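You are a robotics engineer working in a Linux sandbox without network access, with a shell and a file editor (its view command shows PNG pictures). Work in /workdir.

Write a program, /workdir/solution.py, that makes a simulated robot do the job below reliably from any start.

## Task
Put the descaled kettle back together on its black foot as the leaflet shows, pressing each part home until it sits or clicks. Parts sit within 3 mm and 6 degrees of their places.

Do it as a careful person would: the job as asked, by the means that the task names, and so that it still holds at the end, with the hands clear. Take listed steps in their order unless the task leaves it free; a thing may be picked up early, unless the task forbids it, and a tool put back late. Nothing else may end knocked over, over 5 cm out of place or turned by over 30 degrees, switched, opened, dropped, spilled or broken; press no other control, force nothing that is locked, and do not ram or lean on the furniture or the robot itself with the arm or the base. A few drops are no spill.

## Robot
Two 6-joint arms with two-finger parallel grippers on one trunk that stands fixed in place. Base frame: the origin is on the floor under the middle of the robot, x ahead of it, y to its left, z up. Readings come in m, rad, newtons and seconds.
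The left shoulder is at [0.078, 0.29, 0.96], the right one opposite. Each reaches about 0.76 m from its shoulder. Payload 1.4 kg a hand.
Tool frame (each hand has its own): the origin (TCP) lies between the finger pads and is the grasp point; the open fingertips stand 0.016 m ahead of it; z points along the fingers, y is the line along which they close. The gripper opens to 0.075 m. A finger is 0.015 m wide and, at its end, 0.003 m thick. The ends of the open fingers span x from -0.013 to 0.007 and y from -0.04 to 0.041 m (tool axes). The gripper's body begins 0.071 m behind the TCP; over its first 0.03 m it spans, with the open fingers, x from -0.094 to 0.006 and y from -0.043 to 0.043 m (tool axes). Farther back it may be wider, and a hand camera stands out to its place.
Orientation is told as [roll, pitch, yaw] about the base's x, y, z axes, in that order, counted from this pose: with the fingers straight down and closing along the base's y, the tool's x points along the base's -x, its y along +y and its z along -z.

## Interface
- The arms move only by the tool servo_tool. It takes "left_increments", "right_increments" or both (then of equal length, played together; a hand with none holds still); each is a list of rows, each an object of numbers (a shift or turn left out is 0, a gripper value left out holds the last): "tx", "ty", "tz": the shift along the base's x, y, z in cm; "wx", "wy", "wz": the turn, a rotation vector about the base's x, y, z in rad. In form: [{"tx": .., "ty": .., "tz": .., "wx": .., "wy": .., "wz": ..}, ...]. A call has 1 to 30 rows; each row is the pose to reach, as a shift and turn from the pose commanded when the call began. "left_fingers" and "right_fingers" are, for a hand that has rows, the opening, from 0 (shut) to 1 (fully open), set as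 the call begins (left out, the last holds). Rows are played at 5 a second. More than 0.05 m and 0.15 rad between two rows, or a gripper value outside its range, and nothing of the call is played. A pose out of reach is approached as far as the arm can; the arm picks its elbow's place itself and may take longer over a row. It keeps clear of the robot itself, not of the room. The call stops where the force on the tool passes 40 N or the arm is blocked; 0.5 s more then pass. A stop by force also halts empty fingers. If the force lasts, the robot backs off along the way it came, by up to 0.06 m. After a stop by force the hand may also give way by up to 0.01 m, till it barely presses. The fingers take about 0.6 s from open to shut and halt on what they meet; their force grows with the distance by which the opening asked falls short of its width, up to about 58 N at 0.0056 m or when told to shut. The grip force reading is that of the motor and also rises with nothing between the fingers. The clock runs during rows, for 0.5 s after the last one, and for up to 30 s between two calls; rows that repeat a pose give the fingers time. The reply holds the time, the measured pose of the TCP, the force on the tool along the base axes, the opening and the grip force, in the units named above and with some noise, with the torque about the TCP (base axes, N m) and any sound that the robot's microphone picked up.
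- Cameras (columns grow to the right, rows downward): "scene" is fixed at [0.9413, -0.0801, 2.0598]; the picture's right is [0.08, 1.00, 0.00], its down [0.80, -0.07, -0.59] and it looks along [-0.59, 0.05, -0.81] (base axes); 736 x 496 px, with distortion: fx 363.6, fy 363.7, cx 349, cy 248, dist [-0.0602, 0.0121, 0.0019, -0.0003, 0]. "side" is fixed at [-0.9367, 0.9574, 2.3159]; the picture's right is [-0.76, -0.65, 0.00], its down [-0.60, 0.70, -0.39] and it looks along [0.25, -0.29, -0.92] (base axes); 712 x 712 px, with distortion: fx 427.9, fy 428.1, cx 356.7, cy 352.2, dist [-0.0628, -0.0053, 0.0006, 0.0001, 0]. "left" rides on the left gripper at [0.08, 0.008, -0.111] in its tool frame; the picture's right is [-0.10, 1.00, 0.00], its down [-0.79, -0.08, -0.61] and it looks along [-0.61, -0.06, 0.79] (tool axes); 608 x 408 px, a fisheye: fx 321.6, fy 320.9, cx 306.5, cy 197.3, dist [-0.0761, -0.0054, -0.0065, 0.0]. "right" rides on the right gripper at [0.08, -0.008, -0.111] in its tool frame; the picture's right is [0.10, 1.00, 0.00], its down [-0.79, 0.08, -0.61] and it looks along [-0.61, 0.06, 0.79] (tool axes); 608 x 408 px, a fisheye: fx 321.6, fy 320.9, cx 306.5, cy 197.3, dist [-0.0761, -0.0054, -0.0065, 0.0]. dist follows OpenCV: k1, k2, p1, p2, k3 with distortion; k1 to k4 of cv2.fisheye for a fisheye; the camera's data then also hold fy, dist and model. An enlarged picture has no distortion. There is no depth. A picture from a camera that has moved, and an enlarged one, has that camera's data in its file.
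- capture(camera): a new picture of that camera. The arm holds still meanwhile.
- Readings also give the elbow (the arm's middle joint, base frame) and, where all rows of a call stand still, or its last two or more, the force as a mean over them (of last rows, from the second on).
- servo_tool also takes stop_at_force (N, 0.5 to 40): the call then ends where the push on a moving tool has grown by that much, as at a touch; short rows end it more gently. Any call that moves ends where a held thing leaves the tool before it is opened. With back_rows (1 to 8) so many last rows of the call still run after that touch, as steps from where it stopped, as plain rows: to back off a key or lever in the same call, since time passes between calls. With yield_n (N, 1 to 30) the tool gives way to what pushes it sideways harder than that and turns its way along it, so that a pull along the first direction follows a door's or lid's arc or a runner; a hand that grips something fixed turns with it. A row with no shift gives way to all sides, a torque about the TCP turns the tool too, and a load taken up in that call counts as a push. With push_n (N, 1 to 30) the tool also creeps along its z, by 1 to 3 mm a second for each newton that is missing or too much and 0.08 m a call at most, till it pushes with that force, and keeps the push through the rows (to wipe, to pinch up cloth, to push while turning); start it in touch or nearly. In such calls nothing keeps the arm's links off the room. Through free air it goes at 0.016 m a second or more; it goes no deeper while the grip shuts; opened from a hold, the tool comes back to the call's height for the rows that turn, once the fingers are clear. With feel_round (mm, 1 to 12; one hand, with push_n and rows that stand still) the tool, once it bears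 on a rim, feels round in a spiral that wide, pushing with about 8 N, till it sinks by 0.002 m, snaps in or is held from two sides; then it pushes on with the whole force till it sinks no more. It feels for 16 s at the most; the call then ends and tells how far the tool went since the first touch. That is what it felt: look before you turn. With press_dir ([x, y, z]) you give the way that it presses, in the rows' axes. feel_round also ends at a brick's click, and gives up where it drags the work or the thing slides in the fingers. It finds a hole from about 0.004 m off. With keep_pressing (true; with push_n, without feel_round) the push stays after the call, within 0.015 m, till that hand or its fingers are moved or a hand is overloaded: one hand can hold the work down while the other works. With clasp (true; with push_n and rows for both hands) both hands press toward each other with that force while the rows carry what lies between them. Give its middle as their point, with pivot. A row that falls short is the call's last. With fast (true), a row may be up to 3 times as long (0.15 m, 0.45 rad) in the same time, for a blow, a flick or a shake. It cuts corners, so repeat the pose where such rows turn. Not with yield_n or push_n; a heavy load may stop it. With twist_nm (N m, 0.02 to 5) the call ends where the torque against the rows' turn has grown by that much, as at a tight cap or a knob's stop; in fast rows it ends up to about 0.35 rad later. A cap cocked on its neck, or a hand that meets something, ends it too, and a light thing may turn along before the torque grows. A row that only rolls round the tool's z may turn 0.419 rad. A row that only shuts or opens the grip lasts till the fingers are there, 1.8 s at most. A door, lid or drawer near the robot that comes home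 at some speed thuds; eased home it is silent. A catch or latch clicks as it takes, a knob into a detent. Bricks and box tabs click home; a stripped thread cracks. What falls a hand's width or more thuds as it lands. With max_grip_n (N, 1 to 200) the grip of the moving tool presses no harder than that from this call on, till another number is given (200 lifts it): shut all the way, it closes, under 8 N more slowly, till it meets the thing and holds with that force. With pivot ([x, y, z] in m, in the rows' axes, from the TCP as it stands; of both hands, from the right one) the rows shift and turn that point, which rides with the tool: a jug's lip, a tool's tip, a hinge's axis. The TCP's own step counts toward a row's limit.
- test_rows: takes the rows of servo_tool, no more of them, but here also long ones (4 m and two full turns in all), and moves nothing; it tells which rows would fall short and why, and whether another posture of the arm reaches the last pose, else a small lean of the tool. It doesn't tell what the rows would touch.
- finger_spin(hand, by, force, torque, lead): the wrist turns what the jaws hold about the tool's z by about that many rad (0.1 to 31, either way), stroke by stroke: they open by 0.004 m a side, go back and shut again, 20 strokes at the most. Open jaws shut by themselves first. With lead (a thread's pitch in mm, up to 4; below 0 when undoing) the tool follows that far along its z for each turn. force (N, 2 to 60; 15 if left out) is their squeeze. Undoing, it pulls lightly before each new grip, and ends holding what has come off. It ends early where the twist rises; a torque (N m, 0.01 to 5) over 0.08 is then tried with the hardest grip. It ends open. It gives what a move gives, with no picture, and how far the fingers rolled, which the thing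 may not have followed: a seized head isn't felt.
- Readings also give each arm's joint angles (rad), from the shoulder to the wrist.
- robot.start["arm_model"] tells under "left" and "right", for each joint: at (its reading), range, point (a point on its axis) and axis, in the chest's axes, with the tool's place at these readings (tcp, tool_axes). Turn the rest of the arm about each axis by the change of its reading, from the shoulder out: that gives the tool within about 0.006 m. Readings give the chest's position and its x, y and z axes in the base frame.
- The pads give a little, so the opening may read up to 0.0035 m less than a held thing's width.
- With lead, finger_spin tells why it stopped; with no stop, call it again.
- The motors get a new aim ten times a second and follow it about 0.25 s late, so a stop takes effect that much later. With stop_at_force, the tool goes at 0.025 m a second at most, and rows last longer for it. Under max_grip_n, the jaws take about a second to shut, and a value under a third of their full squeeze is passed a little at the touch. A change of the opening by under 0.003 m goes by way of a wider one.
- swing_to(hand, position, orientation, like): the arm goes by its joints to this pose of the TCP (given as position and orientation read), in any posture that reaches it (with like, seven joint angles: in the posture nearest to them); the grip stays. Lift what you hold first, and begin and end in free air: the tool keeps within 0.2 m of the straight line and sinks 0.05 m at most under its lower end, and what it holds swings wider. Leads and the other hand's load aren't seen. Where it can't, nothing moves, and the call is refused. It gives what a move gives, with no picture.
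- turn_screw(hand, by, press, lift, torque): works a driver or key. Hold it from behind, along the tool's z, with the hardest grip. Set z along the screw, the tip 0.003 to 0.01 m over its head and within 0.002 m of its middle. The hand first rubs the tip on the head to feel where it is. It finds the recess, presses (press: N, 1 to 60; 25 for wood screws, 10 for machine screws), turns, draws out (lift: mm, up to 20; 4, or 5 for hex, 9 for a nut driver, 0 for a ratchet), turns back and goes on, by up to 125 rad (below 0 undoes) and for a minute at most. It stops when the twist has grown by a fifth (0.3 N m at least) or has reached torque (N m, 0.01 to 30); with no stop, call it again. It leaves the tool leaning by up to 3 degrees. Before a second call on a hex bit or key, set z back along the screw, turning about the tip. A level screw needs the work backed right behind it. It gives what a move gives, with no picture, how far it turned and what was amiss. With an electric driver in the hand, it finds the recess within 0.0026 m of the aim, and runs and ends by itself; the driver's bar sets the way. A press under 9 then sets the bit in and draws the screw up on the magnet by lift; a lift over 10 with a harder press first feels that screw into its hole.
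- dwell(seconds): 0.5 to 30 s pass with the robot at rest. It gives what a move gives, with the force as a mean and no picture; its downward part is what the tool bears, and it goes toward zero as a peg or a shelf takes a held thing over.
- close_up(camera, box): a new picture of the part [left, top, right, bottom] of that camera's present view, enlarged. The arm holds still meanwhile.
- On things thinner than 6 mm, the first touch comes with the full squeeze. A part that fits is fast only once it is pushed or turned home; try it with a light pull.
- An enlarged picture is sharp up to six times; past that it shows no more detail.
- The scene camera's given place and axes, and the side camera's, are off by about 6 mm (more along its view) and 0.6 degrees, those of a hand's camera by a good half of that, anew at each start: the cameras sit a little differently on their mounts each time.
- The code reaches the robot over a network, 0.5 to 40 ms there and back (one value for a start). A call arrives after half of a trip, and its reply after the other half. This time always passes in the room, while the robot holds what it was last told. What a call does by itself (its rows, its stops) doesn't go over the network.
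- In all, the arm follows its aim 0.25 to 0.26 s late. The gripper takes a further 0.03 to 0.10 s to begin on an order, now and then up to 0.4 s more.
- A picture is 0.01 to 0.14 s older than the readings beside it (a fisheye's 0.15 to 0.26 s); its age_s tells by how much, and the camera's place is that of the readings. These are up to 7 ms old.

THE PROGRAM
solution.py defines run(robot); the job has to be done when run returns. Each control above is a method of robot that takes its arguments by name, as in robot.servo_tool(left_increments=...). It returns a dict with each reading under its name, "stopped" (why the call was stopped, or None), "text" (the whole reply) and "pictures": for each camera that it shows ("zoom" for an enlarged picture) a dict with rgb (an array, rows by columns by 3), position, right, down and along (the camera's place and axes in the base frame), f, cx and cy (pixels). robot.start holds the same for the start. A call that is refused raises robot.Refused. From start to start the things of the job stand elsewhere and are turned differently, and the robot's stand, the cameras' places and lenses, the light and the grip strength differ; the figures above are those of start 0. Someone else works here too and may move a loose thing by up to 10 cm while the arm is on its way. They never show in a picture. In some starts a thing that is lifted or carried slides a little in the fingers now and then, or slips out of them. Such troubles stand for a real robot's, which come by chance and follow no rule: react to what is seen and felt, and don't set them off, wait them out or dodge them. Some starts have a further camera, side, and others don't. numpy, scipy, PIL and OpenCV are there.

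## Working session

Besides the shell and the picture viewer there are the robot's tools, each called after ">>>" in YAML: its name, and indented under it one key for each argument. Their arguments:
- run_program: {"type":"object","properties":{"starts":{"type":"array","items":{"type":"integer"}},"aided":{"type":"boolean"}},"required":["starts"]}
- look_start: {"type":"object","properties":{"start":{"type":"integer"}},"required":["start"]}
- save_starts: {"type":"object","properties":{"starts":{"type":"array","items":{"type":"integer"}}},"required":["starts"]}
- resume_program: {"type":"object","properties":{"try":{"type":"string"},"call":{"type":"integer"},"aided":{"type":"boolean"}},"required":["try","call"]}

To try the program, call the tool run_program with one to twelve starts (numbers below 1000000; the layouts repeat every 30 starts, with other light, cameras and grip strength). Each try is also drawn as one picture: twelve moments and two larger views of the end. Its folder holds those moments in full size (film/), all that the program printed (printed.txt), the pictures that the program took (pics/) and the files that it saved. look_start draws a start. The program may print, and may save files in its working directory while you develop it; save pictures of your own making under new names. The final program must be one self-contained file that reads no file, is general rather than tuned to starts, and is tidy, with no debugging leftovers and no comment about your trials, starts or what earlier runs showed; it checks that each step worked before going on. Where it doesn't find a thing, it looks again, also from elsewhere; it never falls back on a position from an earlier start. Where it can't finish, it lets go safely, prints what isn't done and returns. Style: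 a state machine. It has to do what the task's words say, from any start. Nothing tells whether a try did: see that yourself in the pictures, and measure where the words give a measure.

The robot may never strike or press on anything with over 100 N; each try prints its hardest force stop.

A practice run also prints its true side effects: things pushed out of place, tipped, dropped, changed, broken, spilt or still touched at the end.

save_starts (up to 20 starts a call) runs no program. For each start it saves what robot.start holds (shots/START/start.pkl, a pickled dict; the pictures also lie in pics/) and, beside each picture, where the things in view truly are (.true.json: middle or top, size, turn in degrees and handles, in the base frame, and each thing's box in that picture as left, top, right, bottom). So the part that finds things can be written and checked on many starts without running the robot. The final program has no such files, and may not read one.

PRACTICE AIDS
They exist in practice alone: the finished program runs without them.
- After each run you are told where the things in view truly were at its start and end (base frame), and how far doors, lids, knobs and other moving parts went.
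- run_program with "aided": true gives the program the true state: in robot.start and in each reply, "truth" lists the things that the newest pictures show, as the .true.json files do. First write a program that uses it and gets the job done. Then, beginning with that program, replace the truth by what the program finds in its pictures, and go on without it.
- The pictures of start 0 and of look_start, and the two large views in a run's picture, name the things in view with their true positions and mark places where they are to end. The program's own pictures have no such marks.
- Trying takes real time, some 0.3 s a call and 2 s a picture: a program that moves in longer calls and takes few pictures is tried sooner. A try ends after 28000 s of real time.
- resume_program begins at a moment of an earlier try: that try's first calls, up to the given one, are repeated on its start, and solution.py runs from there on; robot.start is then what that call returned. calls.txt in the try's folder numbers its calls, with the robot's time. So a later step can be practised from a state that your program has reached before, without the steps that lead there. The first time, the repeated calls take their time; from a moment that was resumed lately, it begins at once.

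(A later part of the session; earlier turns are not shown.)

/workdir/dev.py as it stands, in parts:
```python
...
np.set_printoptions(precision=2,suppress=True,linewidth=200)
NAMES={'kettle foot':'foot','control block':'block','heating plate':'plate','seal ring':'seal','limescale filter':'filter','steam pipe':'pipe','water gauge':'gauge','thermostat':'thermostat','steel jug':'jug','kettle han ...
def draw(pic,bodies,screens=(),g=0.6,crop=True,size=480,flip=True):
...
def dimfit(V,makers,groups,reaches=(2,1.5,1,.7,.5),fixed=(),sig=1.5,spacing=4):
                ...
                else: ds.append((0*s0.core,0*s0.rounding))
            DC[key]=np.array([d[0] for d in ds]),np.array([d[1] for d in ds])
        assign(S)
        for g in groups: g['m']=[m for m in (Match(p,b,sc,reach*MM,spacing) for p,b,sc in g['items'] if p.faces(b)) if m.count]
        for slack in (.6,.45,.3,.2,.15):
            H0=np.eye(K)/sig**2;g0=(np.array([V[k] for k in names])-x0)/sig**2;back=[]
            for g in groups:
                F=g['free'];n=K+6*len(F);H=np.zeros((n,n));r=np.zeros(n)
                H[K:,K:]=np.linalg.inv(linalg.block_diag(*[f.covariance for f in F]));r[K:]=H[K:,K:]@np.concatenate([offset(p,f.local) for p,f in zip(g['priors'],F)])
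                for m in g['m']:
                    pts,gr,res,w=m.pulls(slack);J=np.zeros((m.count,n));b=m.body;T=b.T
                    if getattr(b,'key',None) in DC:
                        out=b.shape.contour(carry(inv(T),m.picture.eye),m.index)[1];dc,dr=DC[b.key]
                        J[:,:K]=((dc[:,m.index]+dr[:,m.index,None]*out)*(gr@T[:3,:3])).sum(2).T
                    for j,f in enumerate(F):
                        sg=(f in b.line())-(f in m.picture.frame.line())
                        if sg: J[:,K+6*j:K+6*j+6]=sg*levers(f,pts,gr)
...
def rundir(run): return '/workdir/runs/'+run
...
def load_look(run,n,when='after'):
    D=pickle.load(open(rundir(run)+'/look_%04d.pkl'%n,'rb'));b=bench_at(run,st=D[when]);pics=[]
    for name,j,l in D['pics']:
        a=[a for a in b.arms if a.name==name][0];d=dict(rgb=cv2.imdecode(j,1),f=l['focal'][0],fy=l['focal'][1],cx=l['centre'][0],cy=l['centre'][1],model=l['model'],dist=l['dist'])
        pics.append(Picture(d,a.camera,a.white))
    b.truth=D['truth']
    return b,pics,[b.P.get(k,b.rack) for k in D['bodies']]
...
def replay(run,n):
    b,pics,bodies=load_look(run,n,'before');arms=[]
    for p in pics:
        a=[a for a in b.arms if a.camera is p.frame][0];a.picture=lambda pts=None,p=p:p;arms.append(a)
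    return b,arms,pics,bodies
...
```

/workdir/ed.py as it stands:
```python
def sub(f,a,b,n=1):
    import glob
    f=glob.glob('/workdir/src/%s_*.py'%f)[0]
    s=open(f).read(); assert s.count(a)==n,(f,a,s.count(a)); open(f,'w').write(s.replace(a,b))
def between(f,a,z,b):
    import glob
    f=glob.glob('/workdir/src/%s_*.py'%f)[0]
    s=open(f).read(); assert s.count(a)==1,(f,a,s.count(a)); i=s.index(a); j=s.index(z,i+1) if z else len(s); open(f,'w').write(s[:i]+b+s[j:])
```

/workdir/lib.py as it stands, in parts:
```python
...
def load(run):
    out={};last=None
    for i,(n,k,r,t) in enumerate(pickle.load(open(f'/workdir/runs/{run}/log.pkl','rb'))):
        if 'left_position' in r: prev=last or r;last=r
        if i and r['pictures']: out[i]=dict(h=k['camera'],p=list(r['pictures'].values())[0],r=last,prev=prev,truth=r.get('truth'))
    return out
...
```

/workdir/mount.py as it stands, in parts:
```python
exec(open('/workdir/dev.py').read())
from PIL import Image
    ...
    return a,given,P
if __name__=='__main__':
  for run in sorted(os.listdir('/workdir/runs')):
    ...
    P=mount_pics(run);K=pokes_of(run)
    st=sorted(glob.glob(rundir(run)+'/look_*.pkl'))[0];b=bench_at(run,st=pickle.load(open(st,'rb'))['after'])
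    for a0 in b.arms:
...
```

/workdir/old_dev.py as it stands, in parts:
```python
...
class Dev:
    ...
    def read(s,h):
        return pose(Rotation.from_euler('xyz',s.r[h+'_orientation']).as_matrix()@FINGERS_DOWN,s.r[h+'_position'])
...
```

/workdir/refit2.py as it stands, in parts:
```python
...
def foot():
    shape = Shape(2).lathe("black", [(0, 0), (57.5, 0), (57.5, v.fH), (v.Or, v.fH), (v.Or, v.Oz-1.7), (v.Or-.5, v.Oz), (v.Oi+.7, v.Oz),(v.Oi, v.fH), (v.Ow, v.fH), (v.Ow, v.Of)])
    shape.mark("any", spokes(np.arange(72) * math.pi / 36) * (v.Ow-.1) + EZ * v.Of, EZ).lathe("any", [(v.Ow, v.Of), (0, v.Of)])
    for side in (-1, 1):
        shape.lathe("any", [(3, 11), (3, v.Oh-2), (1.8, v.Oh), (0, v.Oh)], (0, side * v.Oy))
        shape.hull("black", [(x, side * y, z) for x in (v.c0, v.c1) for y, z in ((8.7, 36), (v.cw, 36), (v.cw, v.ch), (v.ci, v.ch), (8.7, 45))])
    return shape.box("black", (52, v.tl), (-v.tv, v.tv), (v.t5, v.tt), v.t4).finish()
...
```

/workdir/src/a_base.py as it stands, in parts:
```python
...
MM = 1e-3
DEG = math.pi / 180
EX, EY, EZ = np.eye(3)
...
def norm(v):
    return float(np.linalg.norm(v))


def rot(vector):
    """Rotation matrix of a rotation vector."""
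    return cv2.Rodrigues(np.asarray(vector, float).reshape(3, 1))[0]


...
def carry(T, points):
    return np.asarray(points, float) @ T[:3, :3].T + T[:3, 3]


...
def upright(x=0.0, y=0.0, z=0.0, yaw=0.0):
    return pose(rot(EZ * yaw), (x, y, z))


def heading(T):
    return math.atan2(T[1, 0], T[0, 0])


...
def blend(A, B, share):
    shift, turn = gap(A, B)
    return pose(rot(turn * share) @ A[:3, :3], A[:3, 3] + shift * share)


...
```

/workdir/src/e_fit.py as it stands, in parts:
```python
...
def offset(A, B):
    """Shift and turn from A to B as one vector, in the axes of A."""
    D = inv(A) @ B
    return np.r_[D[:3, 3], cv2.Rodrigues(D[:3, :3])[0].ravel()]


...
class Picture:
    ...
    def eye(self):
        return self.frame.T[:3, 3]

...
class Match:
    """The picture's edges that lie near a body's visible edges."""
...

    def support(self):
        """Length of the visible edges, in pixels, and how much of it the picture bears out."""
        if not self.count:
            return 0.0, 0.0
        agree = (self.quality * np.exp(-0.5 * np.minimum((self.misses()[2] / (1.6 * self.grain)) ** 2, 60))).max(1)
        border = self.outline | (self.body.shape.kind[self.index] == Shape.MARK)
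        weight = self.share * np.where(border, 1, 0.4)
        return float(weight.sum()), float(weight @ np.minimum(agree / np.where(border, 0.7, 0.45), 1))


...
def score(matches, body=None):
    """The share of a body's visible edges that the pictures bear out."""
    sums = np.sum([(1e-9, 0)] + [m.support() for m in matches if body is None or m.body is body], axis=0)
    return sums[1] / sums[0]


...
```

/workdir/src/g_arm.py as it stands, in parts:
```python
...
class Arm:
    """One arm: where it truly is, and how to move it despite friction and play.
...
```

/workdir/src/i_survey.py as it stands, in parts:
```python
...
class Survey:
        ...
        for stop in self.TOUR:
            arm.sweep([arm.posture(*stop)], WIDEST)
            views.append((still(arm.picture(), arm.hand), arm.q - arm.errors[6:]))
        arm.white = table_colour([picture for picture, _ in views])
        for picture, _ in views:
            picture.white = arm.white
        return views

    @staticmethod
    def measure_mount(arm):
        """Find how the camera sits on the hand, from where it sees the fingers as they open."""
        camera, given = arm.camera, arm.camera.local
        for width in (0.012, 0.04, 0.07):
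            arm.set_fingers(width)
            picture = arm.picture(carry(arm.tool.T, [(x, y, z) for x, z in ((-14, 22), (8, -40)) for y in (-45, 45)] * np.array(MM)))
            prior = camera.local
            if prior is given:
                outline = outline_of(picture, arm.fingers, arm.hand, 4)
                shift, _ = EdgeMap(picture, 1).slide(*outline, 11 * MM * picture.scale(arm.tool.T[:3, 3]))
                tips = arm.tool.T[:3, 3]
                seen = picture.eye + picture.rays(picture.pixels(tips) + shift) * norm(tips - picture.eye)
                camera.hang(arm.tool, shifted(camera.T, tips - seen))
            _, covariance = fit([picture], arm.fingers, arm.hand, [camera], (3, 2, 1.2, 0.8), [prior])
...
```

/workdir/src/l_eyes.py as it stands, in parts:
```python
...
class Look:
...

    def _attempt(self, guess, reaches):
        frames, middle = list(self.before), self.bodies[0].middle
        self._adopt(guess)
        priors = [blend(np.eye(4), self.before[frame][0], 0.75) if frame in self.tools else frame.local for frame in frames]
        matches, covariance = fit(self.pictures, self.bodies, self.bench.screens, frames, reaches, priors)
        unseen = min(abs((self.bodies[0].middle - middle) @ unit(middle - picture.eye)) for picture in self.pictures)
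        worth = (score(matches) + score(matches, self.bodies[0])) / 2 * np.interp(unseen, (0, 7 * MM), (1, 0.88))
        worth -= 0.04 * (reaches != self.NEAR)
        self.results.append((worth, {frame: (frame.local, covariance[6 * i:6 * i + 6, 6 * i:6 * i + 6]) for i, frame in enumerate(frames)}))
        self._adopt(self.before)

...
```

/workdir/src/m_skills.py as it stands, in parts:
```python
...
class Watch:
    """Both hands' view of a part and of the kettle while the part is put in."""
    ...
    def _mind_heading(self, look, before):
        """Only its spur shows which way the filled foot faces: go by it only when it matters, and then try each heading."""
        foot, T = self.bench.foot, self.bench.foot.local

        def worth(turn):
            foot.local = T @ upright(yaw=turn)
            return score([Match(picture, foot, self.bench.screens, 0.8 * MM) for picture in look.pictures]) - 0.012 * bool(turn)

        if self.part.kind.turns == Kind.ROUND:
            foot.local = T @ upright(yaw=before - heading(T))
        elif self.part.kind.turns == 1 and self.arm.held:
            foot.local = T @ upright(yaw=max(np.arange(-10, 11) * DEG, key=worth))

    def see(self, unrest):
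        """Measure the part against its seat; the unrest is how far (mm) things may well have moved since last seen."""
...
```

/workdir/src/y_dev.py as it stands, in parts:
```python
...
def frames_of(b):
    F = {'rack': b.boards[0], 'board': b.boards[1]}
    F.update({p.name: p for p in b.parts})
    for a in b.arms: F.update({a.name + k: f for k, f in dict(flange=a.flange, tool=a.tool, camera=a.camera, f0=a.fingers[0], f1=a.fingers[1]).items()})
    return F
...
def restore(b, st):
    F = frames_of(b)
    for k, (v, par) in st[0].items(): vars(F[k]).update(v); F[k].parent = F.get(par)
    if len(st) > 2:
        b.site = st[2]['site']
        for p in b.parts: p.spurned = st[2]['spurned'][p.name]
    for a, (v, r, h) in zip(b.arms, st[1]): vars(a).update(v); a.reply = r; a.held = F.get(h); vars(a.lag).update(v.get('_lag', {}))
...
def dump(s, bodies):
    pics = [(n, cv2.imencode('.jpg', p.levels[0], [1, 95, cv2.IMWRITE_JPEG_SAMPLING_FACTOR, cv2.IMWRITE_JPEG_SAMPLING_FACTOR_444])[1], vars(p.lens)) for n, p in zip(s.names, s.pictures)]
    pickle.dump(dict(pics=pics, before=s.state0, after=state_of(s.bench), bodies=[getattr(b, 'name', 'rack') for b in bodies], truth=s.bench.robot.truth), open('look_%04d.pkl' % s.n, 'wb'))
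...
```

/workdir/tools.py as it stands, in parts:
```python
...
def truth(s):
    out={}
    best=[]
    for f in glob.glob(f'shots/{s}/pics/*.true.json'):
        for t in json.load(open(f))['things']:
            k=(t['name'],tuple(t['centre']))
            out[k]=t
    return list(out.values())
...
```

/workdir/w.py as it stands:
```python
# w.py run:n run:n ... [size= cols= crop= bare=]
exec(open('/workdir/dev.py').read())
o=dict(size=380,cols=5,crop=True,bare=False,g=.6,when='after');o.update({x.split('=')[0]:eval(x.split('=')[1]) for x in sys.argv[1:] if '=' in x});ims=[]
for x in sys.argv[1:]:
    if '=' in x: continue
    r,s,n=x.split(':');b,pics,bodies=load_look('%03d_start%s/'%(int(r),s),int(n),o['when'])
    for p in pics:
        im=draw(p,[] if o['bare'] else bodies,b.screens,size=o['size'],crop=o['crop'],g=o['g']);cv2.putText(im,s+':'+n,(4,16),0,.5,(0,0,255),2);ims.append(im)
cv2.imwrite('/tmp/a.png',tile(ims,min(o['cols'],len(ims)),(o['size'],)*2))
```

```bash
cd /workdir && cat > seq.py <<'E'
exec(open('/workdir/dev.py').read())
TN={v:k for k,v in NAMES.items()}
def centre(p,t):
    R=rot(EZ*t['yaw']*DEG);P=carry(p.T,p.shape.skin)@R;return R@((P.min(0)+P.max(0))/2)
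def truth_of(p,tr):
    c=[t for k,t in tr.items() if NAMES.get(t['name'])==p.kind.name]
    return min(c,key=lambda t:norm(t['centre']-p.middle)) if c else None
def err(p,tr):
    a,h=truth_of(p,tr),truth_of(p.host,tr)
    if not a or not h: return np.full(3,np.nan)
    return ((centre(p,a)-centre(p.host,h))-(np.array(a['centre'])-h['centre']))/MM
def sequences(run):
    S=[];last=None
    for f in sorted(glob.glob(rundir(run)+'/look_*.pkl')):
        D=pickle.load(open(f,'rb'));B=D['bodies']
        held=[h for _,_,h in D['before'][1]]
        ok=len(B)>1 and B[-1]=='foot' and B[0] in held
        key=(B[0],tuple(p[0] for p in D['pics'])) if ok else None
        if key and key!=last: S.append((B[0],[]))
        if key: S[-1][1].append(int(f[-8:-4]))
        last=key
    return S
def play(run,ns):
    out=[];mine=None;w=None
    for n in ns:
        b,arms,pics,bodies=replay(run,n);D=pickle.load(open(rundir(run)+'/look_%04d.pkl'%n,'rb'));F=frames_of(b)
        unrest=1.5
        if mine:
            for k,(loc,cov) in mine.items():
                if k.endswith('tool'):
                    o=prev[0][k][0];v0,v1=offset(np.eye(4),o['local']),offset(np.eye(4),F[k].local)
                    al=np.trace(F[k].covariance-Arm.SLOP)/np.trace(o['covariance']-Arm.SLOP)
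                    F[k].local=blend(np.eye(4),loc,norm(v1)/norm(v0));F[k].covariance=al*(cov-Arm.SLOP)+Arm.SLOP
                    if F[k] is arms[0].tool: unrest=.3 if al>1e-6 else .8
                else: F[k].local,F[k].covariance=loc,cov
        sup=w and w.support;w=Watch(b,arms[0],bodies[0]);w.arms=arms
        if sup is not None: w.support=sup
        lost=0
        try: w.see(unrest)
        except Setback: lost=1
        new=err(bodies[0],b.truth);hn=heading(b.foot.T)/DEG
        mine={k:(f.local,f.covariance) for k,f in F.items() if f in bodies or any(f is a.tool for a in arms)}
        prev=D['after'];restore(b,prev);old=err(bodies[0],b.truth);ty=b.truth.get('kettle foot',{}).get('yaw',np.nan)
        out.append((n,old,new,lost,w.support,(heading(b.foot.T)/DEG-ty+180)%360-180,(hn-ty+180)%360-180))
    return out
if __name__=='__main__':
    tag=sys.argv[1];only=sys.argv[2].split(',');R={}
    for run in sys.argv[3:]:
        run='0%s_start%s'%tuple(run.split(':'))
        for name,ns in sequences(run):
            if only!=['all'] and name.split()[-1] not in only: continue
            o=R[run,name,ns[0]]=play(run,ns[:14]);m=lambda i:' '.join('%.1f'%norm(x[i]) for x in o)
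            if only!=['all']: print(run,name,ns[0],'\n  old',m(1),'| head',' '.join('%.0f'%x[5] for x in o),'\n  new',m(2),'| head',' '.join('%.0f'%x[6] for x in o),'lost'*any(x[3] for x in o),flush=True)
        pickle.dump(R,open(f'/tmp/seq_{tag}_{sys.argv[3].replace(":","_")}.pkl','wb'))
E
PYTHONPATH=. python3 - <<'E'
from ed import *
sub('l','''        priors = [blend(np.eye(4), self.before[frame][0], 0.75) if frame in self.tools else frame.local for frame in frames]
''','''        priors = [self._eased(*self.before[frame]) if frame in self.tools else frame.local for frame in frames]
''')
sub('l','''    def _attempt(self, guess, reaches):
''','''    @staticmethod
    def _eased(slop, covariance):
        """A hand's likely slop: the less sure the last one has become, the nearer to none."""
        return blend(np.eye(4), slop, max(0.75, 1 - 0.5 * np.trace(covariance[:3, :3]) / np.trace(Arm.SLOP[:3, :3])))

    def _attempt(self, guess, reaches):
''')
sub('l','''        worth = (score(matches) + score(matches, self.bodies[0])) / 2 * np.interp(unseen, (0, 7 * MM), (1, 0.88))
''','''        others = [match for match in matches if match.body is not self.bodies[0]] or matches
        worth = (score(others) + score(matches, self.bodies[0])) / 2 * np.interp(unseen, (0, 7 * MM), (1, 0.88))
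''')
E
time (python3 seq.py a jug 33:71 33:76 > /tmp/o1 & python3 seq.py a jug 32:65 28:33 29:43 > /tmp/o2; wait); cat /tmp/o1 /tmp/o2
```

```text
033_start71 jug 364 
  old 1.9 2.3 2.6 4.0 4.9 6.1 6.4 6.9 7.8 8.1 7.4 8.1 8.2 8.0 | head -1 -1 -1 0 1 1 2 2 2 2 2 2 3 2 
  new 1.9 2.2 2.5 2.2 2.5 2.6 2.2 2.5 2.6 2.4 1.8 2.3 2.6 2.2 | head -1 -1 -1 -1 -1 -1 -1 -1 -1 -1 -1 -1 -1 -1 
033_start76 jug 368 
  old 2.0 2.0 1.7 1.7 2.2 2.3 2.0 2.5 2.3 2.8 2.9 2.5 1.9 2.1 | head 0 -10 -10 -10 -10 -10 -11 -10 -11 -9 -9 -12 -12 -12 
  new 1.9 2.2 1.8 1.9 2.2 2.0 1.9 2.4 2.2 2.4 2.5 2.4 1.6 1.9 | head 0 3 3 3 3 9 9 8 9 9 9 9 9 9 
032_start65 jug 332 
  old 3.0 2.6 3.1 3.4 3.0 3.0 2.7 2.4 2.7 2.6 3.1 2.1 3.1 3.0 | head -4 -5 -5 -5 -5 -6 -6 -6 -5 -6 -6 -6 -6 -6 
  new 2.9 2.4 2.8 3.0 2.7 2.7 2.2 1.9 2.2 2.0 2.6 1.6 2.6 2.5 | head 0 0 1 1 0 0 0 0 0 0 0 0 0 0 
032_start65 jug 523 
  old 1.9 2.1 1.6 2.8 1.7 1.5 1.6 1.0 1.5 1.8 1.5 1.8 1.4 1.4 | head -5 -5 -5 -4 -5 -5 -5 -4 -4 -4 -4 -4 -4 -4 
  new 1.9 1.7 1.2 2.3 1.0 0.7 0.8 0.2 0.7 0.7 0.7 1.3 0.8 0.9 | head 0 -0 -0 -0 -0 -0 -0 -0 -0 -0 -0 -0 -0 -0 
032_start65 jug 815 
  old 1.3 1.5 1.6 1.4 1.2 1.7 2.5 2.0 2.0 1.4 2.4 2.6 1.9 3.0 | head -4 -4 -4 -4 -4 -4 -4 -4 -4 -4 -4 -4 -3 -3 
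  new 1.3 1.3 1.4 1.1 1.0 1.4 2.0 1.6 1.6 1.0 2.0 2.2 1.6 2.7 | head -0 -0 -0 -0 -0 -0 -1 -0 -1 -0 0 0 0 0 
028_start33 jug 392 
  old 2.5 2.2 2.2 2.5 1.9 2.5 | head 2 1 1 1 1 1 
  new 2.5 2.2 2.1 2.4 1.8 2.4 | head 2 1 1 1 1 1 
029_start43 jug 377 
  old 1.2 1.5 1.5 1.7 1.9 1.4 1.8 1.4 1.4 2.2 1.8 1.1 1.8 2.0 | head 5 5 5 5 5 4 4 5 5 5 4 5 4 1 
  new 1.1 1.3 1.4 1.6 1.8 1.2 1.7 1.4 1.2 2.0 1.7 1.1 1.7 2.0 | head 1 1 1 1 1 1 1 1 1 1 1 1 1 0 
real	0m53.020s
user	1m17.591s
sys	0m0.256s
```

```bash
cd /workdir && ls runs/033_start76/look_03[6-9]* && cat > /tmp/t9.py <<'E'
exec(open('/workdir/dev.py').read())
run='033_start76';ns=[int(f[-8:-4]) for f in sorted(glob.glob(rundir(run)+'/look_03[6-9]*.pkl'))]
for n in ns:
    b,pics,bodies=load_look(run,n);foot=b.foot
    if len(pics)<2: continue
    T=foot.local;e=heading(T)/DEG-b.truth['kettle foot']['yaw'];S=[];hs=np.arange(-10,10.1,1.)
    for h in hs:
        foot.local=T@upright(yaw=(h-e)*DEG);S.append([Match(p,foot,b.screens,.8*MM).support() for p in pics])
    S=np.array(S);print(n,' '.join('%.0f'%(100*x) for x in S[...,1].sum(1)/S[...,0].sum(1)))
E
python3 /tmp/t9.py; python3 w.py 33:76:368 33:76:$(ls runs/033_start76/look_037* | head -1 | sed 's/.*_0//;s/.pkl//') size=520 cols=4
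```

```text
runs/033_start76/look_0362.pkl
runs/033_start76/look_0368.pkl
runs/033_start76/look_0376.pkl
runs/033_start76/look_0383.pkl
runs/033_start76/look_0390.pkl
runs/033_start76/look_0393.pkl
runs/033_start76/look_0396.pkl
368 67 67 65 66 66 66 66 66 66 66 66 66 66 65 67 66 66 66 66 65 65
376 64 64 64 64 63 64 64 64 64 64 63 65 64 65 64 64 64 64 64 64 63
383 66 65 65 66 65 66 65 66 65 67 65 66 65 66 65 65 65 66 65 66 64
390 66 65 66 66 66 66 66 66 65 66 66 64 66 67 66 66 67 66 66 66 66
393 62 62 63 62 63 61 62 61 63 62 62 62 63 62 63 61 62 62 62 62 62
396 66 66 66 66 66 65 65 66 66 66 66 66 66 66 65 66 66 67 66 66 66
```

View /tmp/a.png

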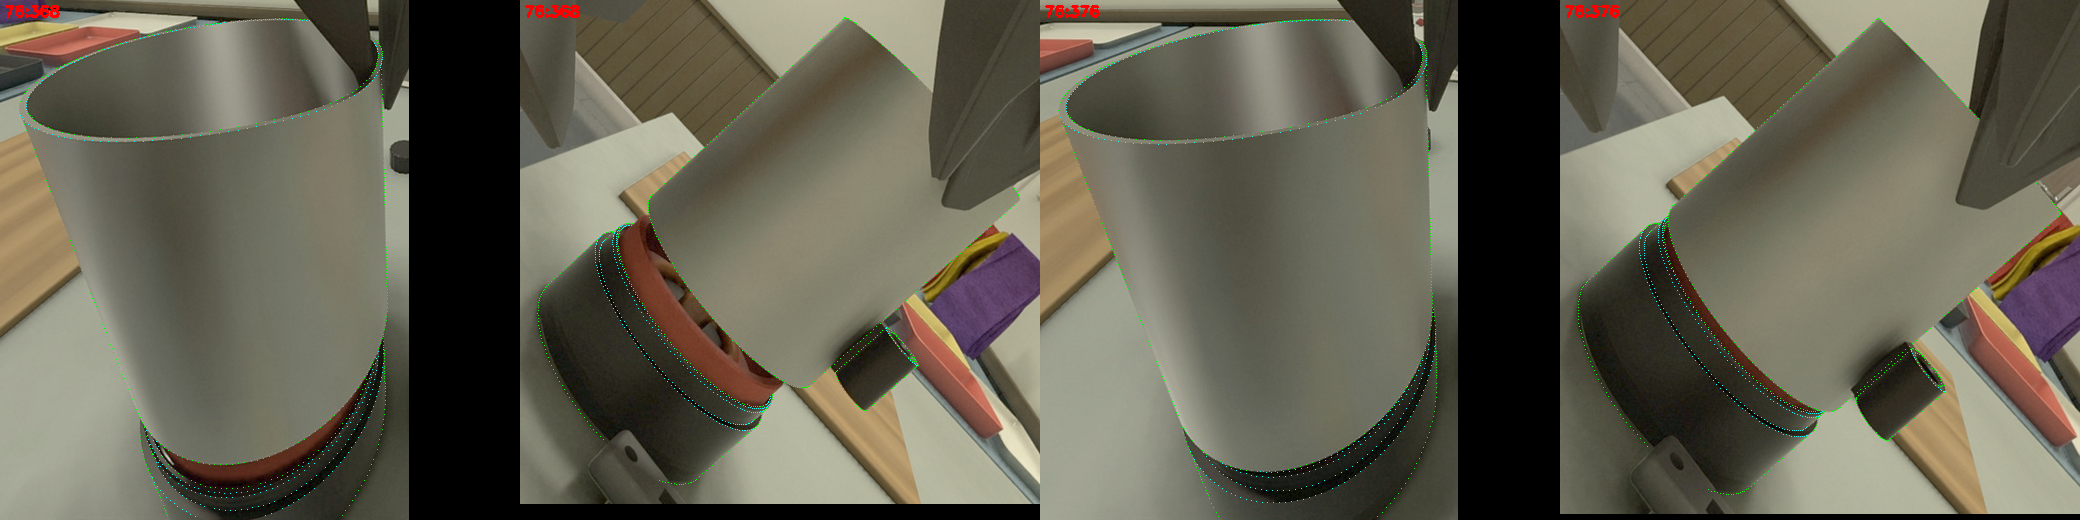

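```bash
cd /workdir && PYTHONPATH=. python3 - <<'E'
from ed import *
sub('e','''    def support(self):
        """Length of the visible edges, in pixels, and how much of it the picture bears out."""
''','''    def support(self, beyond=0.0):
        """Length, in pixels, of the visible edges beyond a distance from the body's axis, and how much of it the picture bears out."""
''')
sub('e','''        weight = self.share * np.where(border, 1, 0.4)
''','''        weight = self.share * np.where(border, 1, 0.4) * (np.hypot(*self.body.shape.core[self.index, :2].T) >= beyond)
''')
E
cat > /tmp/t6.py <<'E'
exec(open('/workdir/dev.py').read())
for run in sorted(os.listdir('/workdir/runs')):
    if run[:3] not in sys.argv[1:] and run not in sys.argv[1:]: continue
    out=[]
    for f in sorted(glob.glob(rundir(run)+'/look_*.pkl')):
        D=pickle.load(open(f,'rb'))
        if D['bodies']!=['jug','foot'] or len(D['pics'])<2: continue
        b,pics,bodies=load_look(run,int(f[-8:-4]));foot=b.foot
        if not foot.seated: continue
        T=foot.local;e=heading(T)/DEG-D['truth']['kettle foot']['yaw'];S=[];t=time.time();hs=np.arange(-10,10.1,1.)
        for h in hs:
            foot.local=T@upright(yaw=(h-e)*DEG)
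            S.append([Match(p,foot,b.screens,.8*MM).support(.06) for p in pics])
        S=np.array(S).sum(1);tot=S[:,1]-.3*S[:,0];near=np.abs(hs)<=1;far=np.abs(hs)>2
        out.append('%d:%.0f/%.0f/%.0f'%(hs[tot.argmax()],tot[near].max(),tot[10],tot[far].max()))
        if len(out)==4: break
    print(run[1:3]+run[9:],'  '.join(out),flush=True)
E
(python3 /tmp/t6.py 028 029 > /tmp/o1 & python3 /tmp/t6.py 032 033 >/tmp/o2; wait); cat /tmp/o1 /tmp/o2
```

```text
2818 1:99/63/9  1:91/63/2  0:61/61/0  0:66/66/0
2830 0:100/100/-4  0:82/82/-6  0:66/66/6  1:71/32/-18
2831 1:57/54/-13  1:52/35/-14  1:51/31/-13  1:48/27/-18
2832 0:177/177/-40  0:233/233/-40  0:151/151/-31  1:210/79/-26
2833 2:32/0/-6  1:72/34/24  1:55/29/11  1:57/26/4
2834 0:109/109/-1  0:151/151/-19  0:143/143/-6  0:97/97/3
2835 1:109/68/3  1:109/88/23  0:143/143/21  0:222/222/22
2836 0:52/52/-8  0:32/32/-9  1:29/24/-14  0:32/32/-16
2837 1:80/48/1  1:63/33/4  1:67/43/0  1:69/40/-2
2838 0:146/146/-23  0:144/144/-6  0:159/159/16  0:148/148/20
2839 0:74/74/-3  0:51/51/-16  0:45/45/-7  1:42/15/-28
2935 0:207/207/-5  0:128/128/-15  0:259/259/-9  0:194/194/23
2940 0:53/53/3  1:44/25/-10  0:43/43/-11  0:39/39/-10
2941 0:165/165/-35  0:179/179/-24  0:223/223/-28  0:266/266/-51
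2942 0:84/84/1  0:79/79/-1  0:65/65/3  0:79/79/2
2943 1:162/-69/6  1:138/-63/30  1:160/-75/11  1:134/-86/-1
2944 -1:97/-23/-15  1:108/-58/-35  1:90/-53/-27  0:41/41/-14
2945 0:125/125/0  0:166/166/-21  0:185/185/-42  0:318/318/4
2946 0:8/8/0  -1:6/0/0  -1:6/0/0  -1:2/0/0
2947 -1:41/28/-13  0:48/48/-8  0:35/35/-10  0:52/52/-11
2948 0:58/58/-17  0:47/47/-19  0:46/46/-7  1:43/24/-13
2949 0:63/63/0  0:91/91/19  0:160/160/20  -1:156/77/28
3241 0:60/60/-13  0:84/84/-31  0:104/104/-18  0:145/145/-33
3260 0:105/105/-5  0:89/89/-0  0:78/78/14  0:75/75/12
3261 0:62/62/-7  0:45/45/-14  0:51/51/-14  0:42/42/-15
3262 1:96/47/-23  0:40/40/-34  -1:30/-20/-22  2:19/19/-7
3263 0:54/54/-7  0:56/56/-10  0:55/55/-16  0:52/52/-19
3264 1:23/6/-5  0:15/15/-7  1:9/-13/-1  0:19/19/-3
3265 1:25/0/-8  1:17/8/8  1:134/-9/-18  1:121/30/-18
3266 
3267 1:141/104/-2  1:185/-22/-6  1:211/31/20  1:234/-59/-5
3268 1:15/-4/5  2:9/-32/7  4:-10/-31/23  4:-15/-55/27
3269 0:77/77/-37  0:80/80/-23  0:48/48/-32  -1:5/-23/-0
3370 1:54/8/-14  1:45/-15/-21  1:40/-13/-21  1:53/-4/-23
3371 -1:77/37/-10  -1:136/23/-13  -1:123/-5/1  0:61/61/6
3372 1:81/44/13  1:87/34/-11  1:84/33/-17  1:74/29/-17
3373 0:52/52/7  1:133/-32/-3  1:120/-15/-9  1:121/-21/34
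3374 1:30/-58/-37  1:19/-91/-23  -3:-42/-70/-12  -3:-15/-50/-2
3375 0:89/89/0  0:102/102/-7  0:95/95/7  0:129/129/2
3376 -10:0/0/0  -10:0/0/0  -10:0/0/0  -10:0/0/0
3377 0:105/105/-3  0:83/83/8  0:76/76/-1  0:71/71/-5
3378 0:33/33/4  0:32/32/14  0:32/32/8  0:33/33/13
3379 -1:64/61/10  -1:131/23/22  -1:203/63/7  0:104/104/27
```

```bash
cd /workdir && PYTHONPATH=. python3 - <<'E'
from ed import *
sub('m','''            return score([Match(picture, foot, self.bench.screens, 0.8 * MM) for picture in look.pictures]) - 0.012 * bool(turn)
''','''            length, found = np.sum([Match(picture, foot, self.bench.screens, 0.8 * MM).support(0.06) for picture in look.pictures], axis=0)
            return max(found - 0.3 * length, 0) - 35 * bool(turn)
''')
sub('m','np.arange(-10, 11) * DEG, key=worth','np.linspace(-8, 8, 33) * DEG, key=worth')
E
time (python3 seq.py b jug 33:71 33:76 33:74 32:68 > /tmp/o1 & python3 seq.py b jug 32:65 28:33 29:43 > /tmp/o2; wait); cat /tmp/o1 /tmp/o2 | sed 's/old.*|/old/;s/new.*|/new/' | paste - - - | cut -c1-200
(python3 seq.py c all 33:70 33:71 33:72 33:73 33:74 > /tmp/o1 2>&1 & python3 seq.py c all 33:75 33:76 33:77 33:78 33:79 > /tmp/o2 2>&1; wait); cat /tmp/o1 /tmp/o2
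```

```text
033_start71 jug 364 	  old head -1 -1 -1 0 1 1 2 2 2 2 2 2 3 2 	  new head -1 -1 -1 -1 -1 -1 -1 -1 -1 -1 -1 -1 -1 -1 
033_start76 jug 368 	  old head 0 -10 -10 -10 -10 -10 -11 -10 -11 -9 -9 -12 -12 -12 	  new head 0 0 0 0 0 0 -0 0 1 1 1 1 1 1 
033_start74 jug 313 	  old head -1 1 0 0 	  new head 1 1 0 0 
032_start68 jug 354 	  old head 2 2 2 1 0 	  new head 1 1 1 1 1 
032_start65 jug 332 	  old head -4 -5 -5 -5 -5 -6 -6 -6 -5 -6 -6 -6 -6 -6 	  new head 1 1 1 1 1 0 1 0 0 0 0 0 0 0 
032_start65 jug 523 	  old head -5 -5 -5 -4 -5 -5 -5 -4 -4 -4 -4 -4 -4 -4 	  new head -0 -0 -0 -0 -0 -0 -0 -0 -0 -0 -0 -0 -0 -0 
032_start65 jug 815 	  old head -4 -4 -4 -4 -4 -4 -4 -4 -4 -4 -4 -4 -3 -3 	  new head -0 -0 -0 -0 -0 -0 -1 -0 -1 -0 0 0 0 0 
028_start33 jug 392 	  old head 2 1 1 1 1 1 	  new head 2 1 1 1 1 1 
029_start43 jug 377 	  old head 5 5 5 5 5 4 4 5 5 5 4 5 4 1 	  new head 1 1 1 1 1 1 1 1 1 1 1 1 1 0 
real	1m3.154s
user	1m41.824s
sys	0m0.268s
```

```bash
cd /workdir && cat > seqs.py <<'E'
import pickle,glob,sys,numpy as np,collections
R={}
for f in glob.glob(f'/tmp/seq_{sys.argv[1]}_*.pkl'): R.update(pickle.load(open(f,'rb')))
G=collections.defaultdict(list)
for (run,name,n),o in R.items(): G[name.split()[-1] if 'thermo' in name else name]+=[(run,)+x for x in o]
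for k,L in G.items():
    o=np.array([x[2] for x in L]);n=np.array([x[3] for x in L]);ok=~np.isnan(o[:,0])
    r=lambda a:'xy %.2f z %.2f max %.1f'%(np.sqrt((a[ok,:2]**2).sum(1).mean()),a[ok,2].std(),np.linalg.norm(a[ok]-[0,0,np.median(a[ok,2])],axis=1).max()) if ok.any() else ''
    d=np.nan_to_num(np.linalg.norm(o-n,axis=1));i=d.argmax()
    print('%-17s n=%3d old %s | new %s lost %d; maxdiff %.1f at %s:%d (%.1f->%.1f)'%(k,ok.sum(),r(o),r(n),sum(x[4] for x in L),d[i],L[i][0][9:],L[i][1],np.linalg.norm(o[i]),np.linalg.norm(n[i])))
E
python3 seqs.py c
```

```text
control block     n= 42 old xy 0.79 z 0.27 max 1.5 | new xy 0.79 z 0.26 max 1.5 lost 0; maxdiff 0.1 at 77:151 (0.4->0.4)
thermostat        n= 78 old xy 181.69 z 12.15 max 501.4 | new xy 181.69 z 12.16 max 501.5 lost 0; maxdiff 0.2 at 72:288 (1.5->1.3)
heating plate     n= 36 old xy 0.77 z 0.31 max 1.5 | new xy 0.76 z 0.32 max 1.5 lost 0; maxdiff 0.2 at 74:254 (0.7->0.5)
seal ring         n= 39 old xy 0.70 z 0.39 max 1.5 | new xy 0.68 z 0.36 max 1.2 lost 0; maxdiff 0.9 at 75:305 (1.5->0.6)
jug               n= 62 old xy 2.99 z 1.73 max 8.2 | new xy 2.05 z 0.49 max 2.8 lost 0; maxdiff 7.3 at 71:442 (8.0->2.2)
steam pipe        n= 43 old xy 1.53 z 0.57 max 3.1 | new xy 1.52 z 0.60 max 2.7 lost 0; maxdiff 0.9 at 72:434 (3.4->3.1)
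limescale filter  n= 52 old xy 1.49 z 0.42 max 2.3 | new xy 1.47 z 0.42 max 2.3 lost 0; maxdiff 0.3 at 76:659 (1.8->1.7)
water gauge       n= 36 old xy 1.38 z 0.37 max 2.6 | new xy 1.35 z 0.37 max 2.6 lost 0; maxdiff 0.2 at 70:506 (1.9->1.7)
handle            n= 43 old xy 1.56 z 0.43 max 2.5 | new xy 1.55 z 0.39 max 2.5 lost 0; maxdiff 0.7 at 79:629 (1.6->1.1)
switch block      n= 32 old xy 0.46 z 0.31 max 1.0 | new xy 0.46 z 0.32 max 1.0 lost 0; maxdiff 0.2 at 77:655 (0.5->0.4)
rocker cap        n= 37 old xy 0.62 z 0.29 max 1.6 | new xy 0.62 z 0.29 max 1.6 lost 0; maxdiff 0.6 at 74:687 (0.7->0.5)
pilot lens        n= 35 old xy 0.54 z 0.35 max 1.2 | new xy 0.55 z 0.36 max 1.2 lost 0; maxdiff 0.2 at 72:785 (0.4->0.5)
lid               n= 38 old xy 1.35 z 0.45 max 2.1 | new xy 1.30 z 0.49 max 2.1 lost 0; maxdiff 0.9 at 74:834 (1.7->1.3)
knob              n= 35 old xy 0.71 z 0.33 max 1.2 | new xy 0.71 z 0.33 max 1.2 lost 0; maxdiff 0.1 at 73:864 (1.1->1.1)
```

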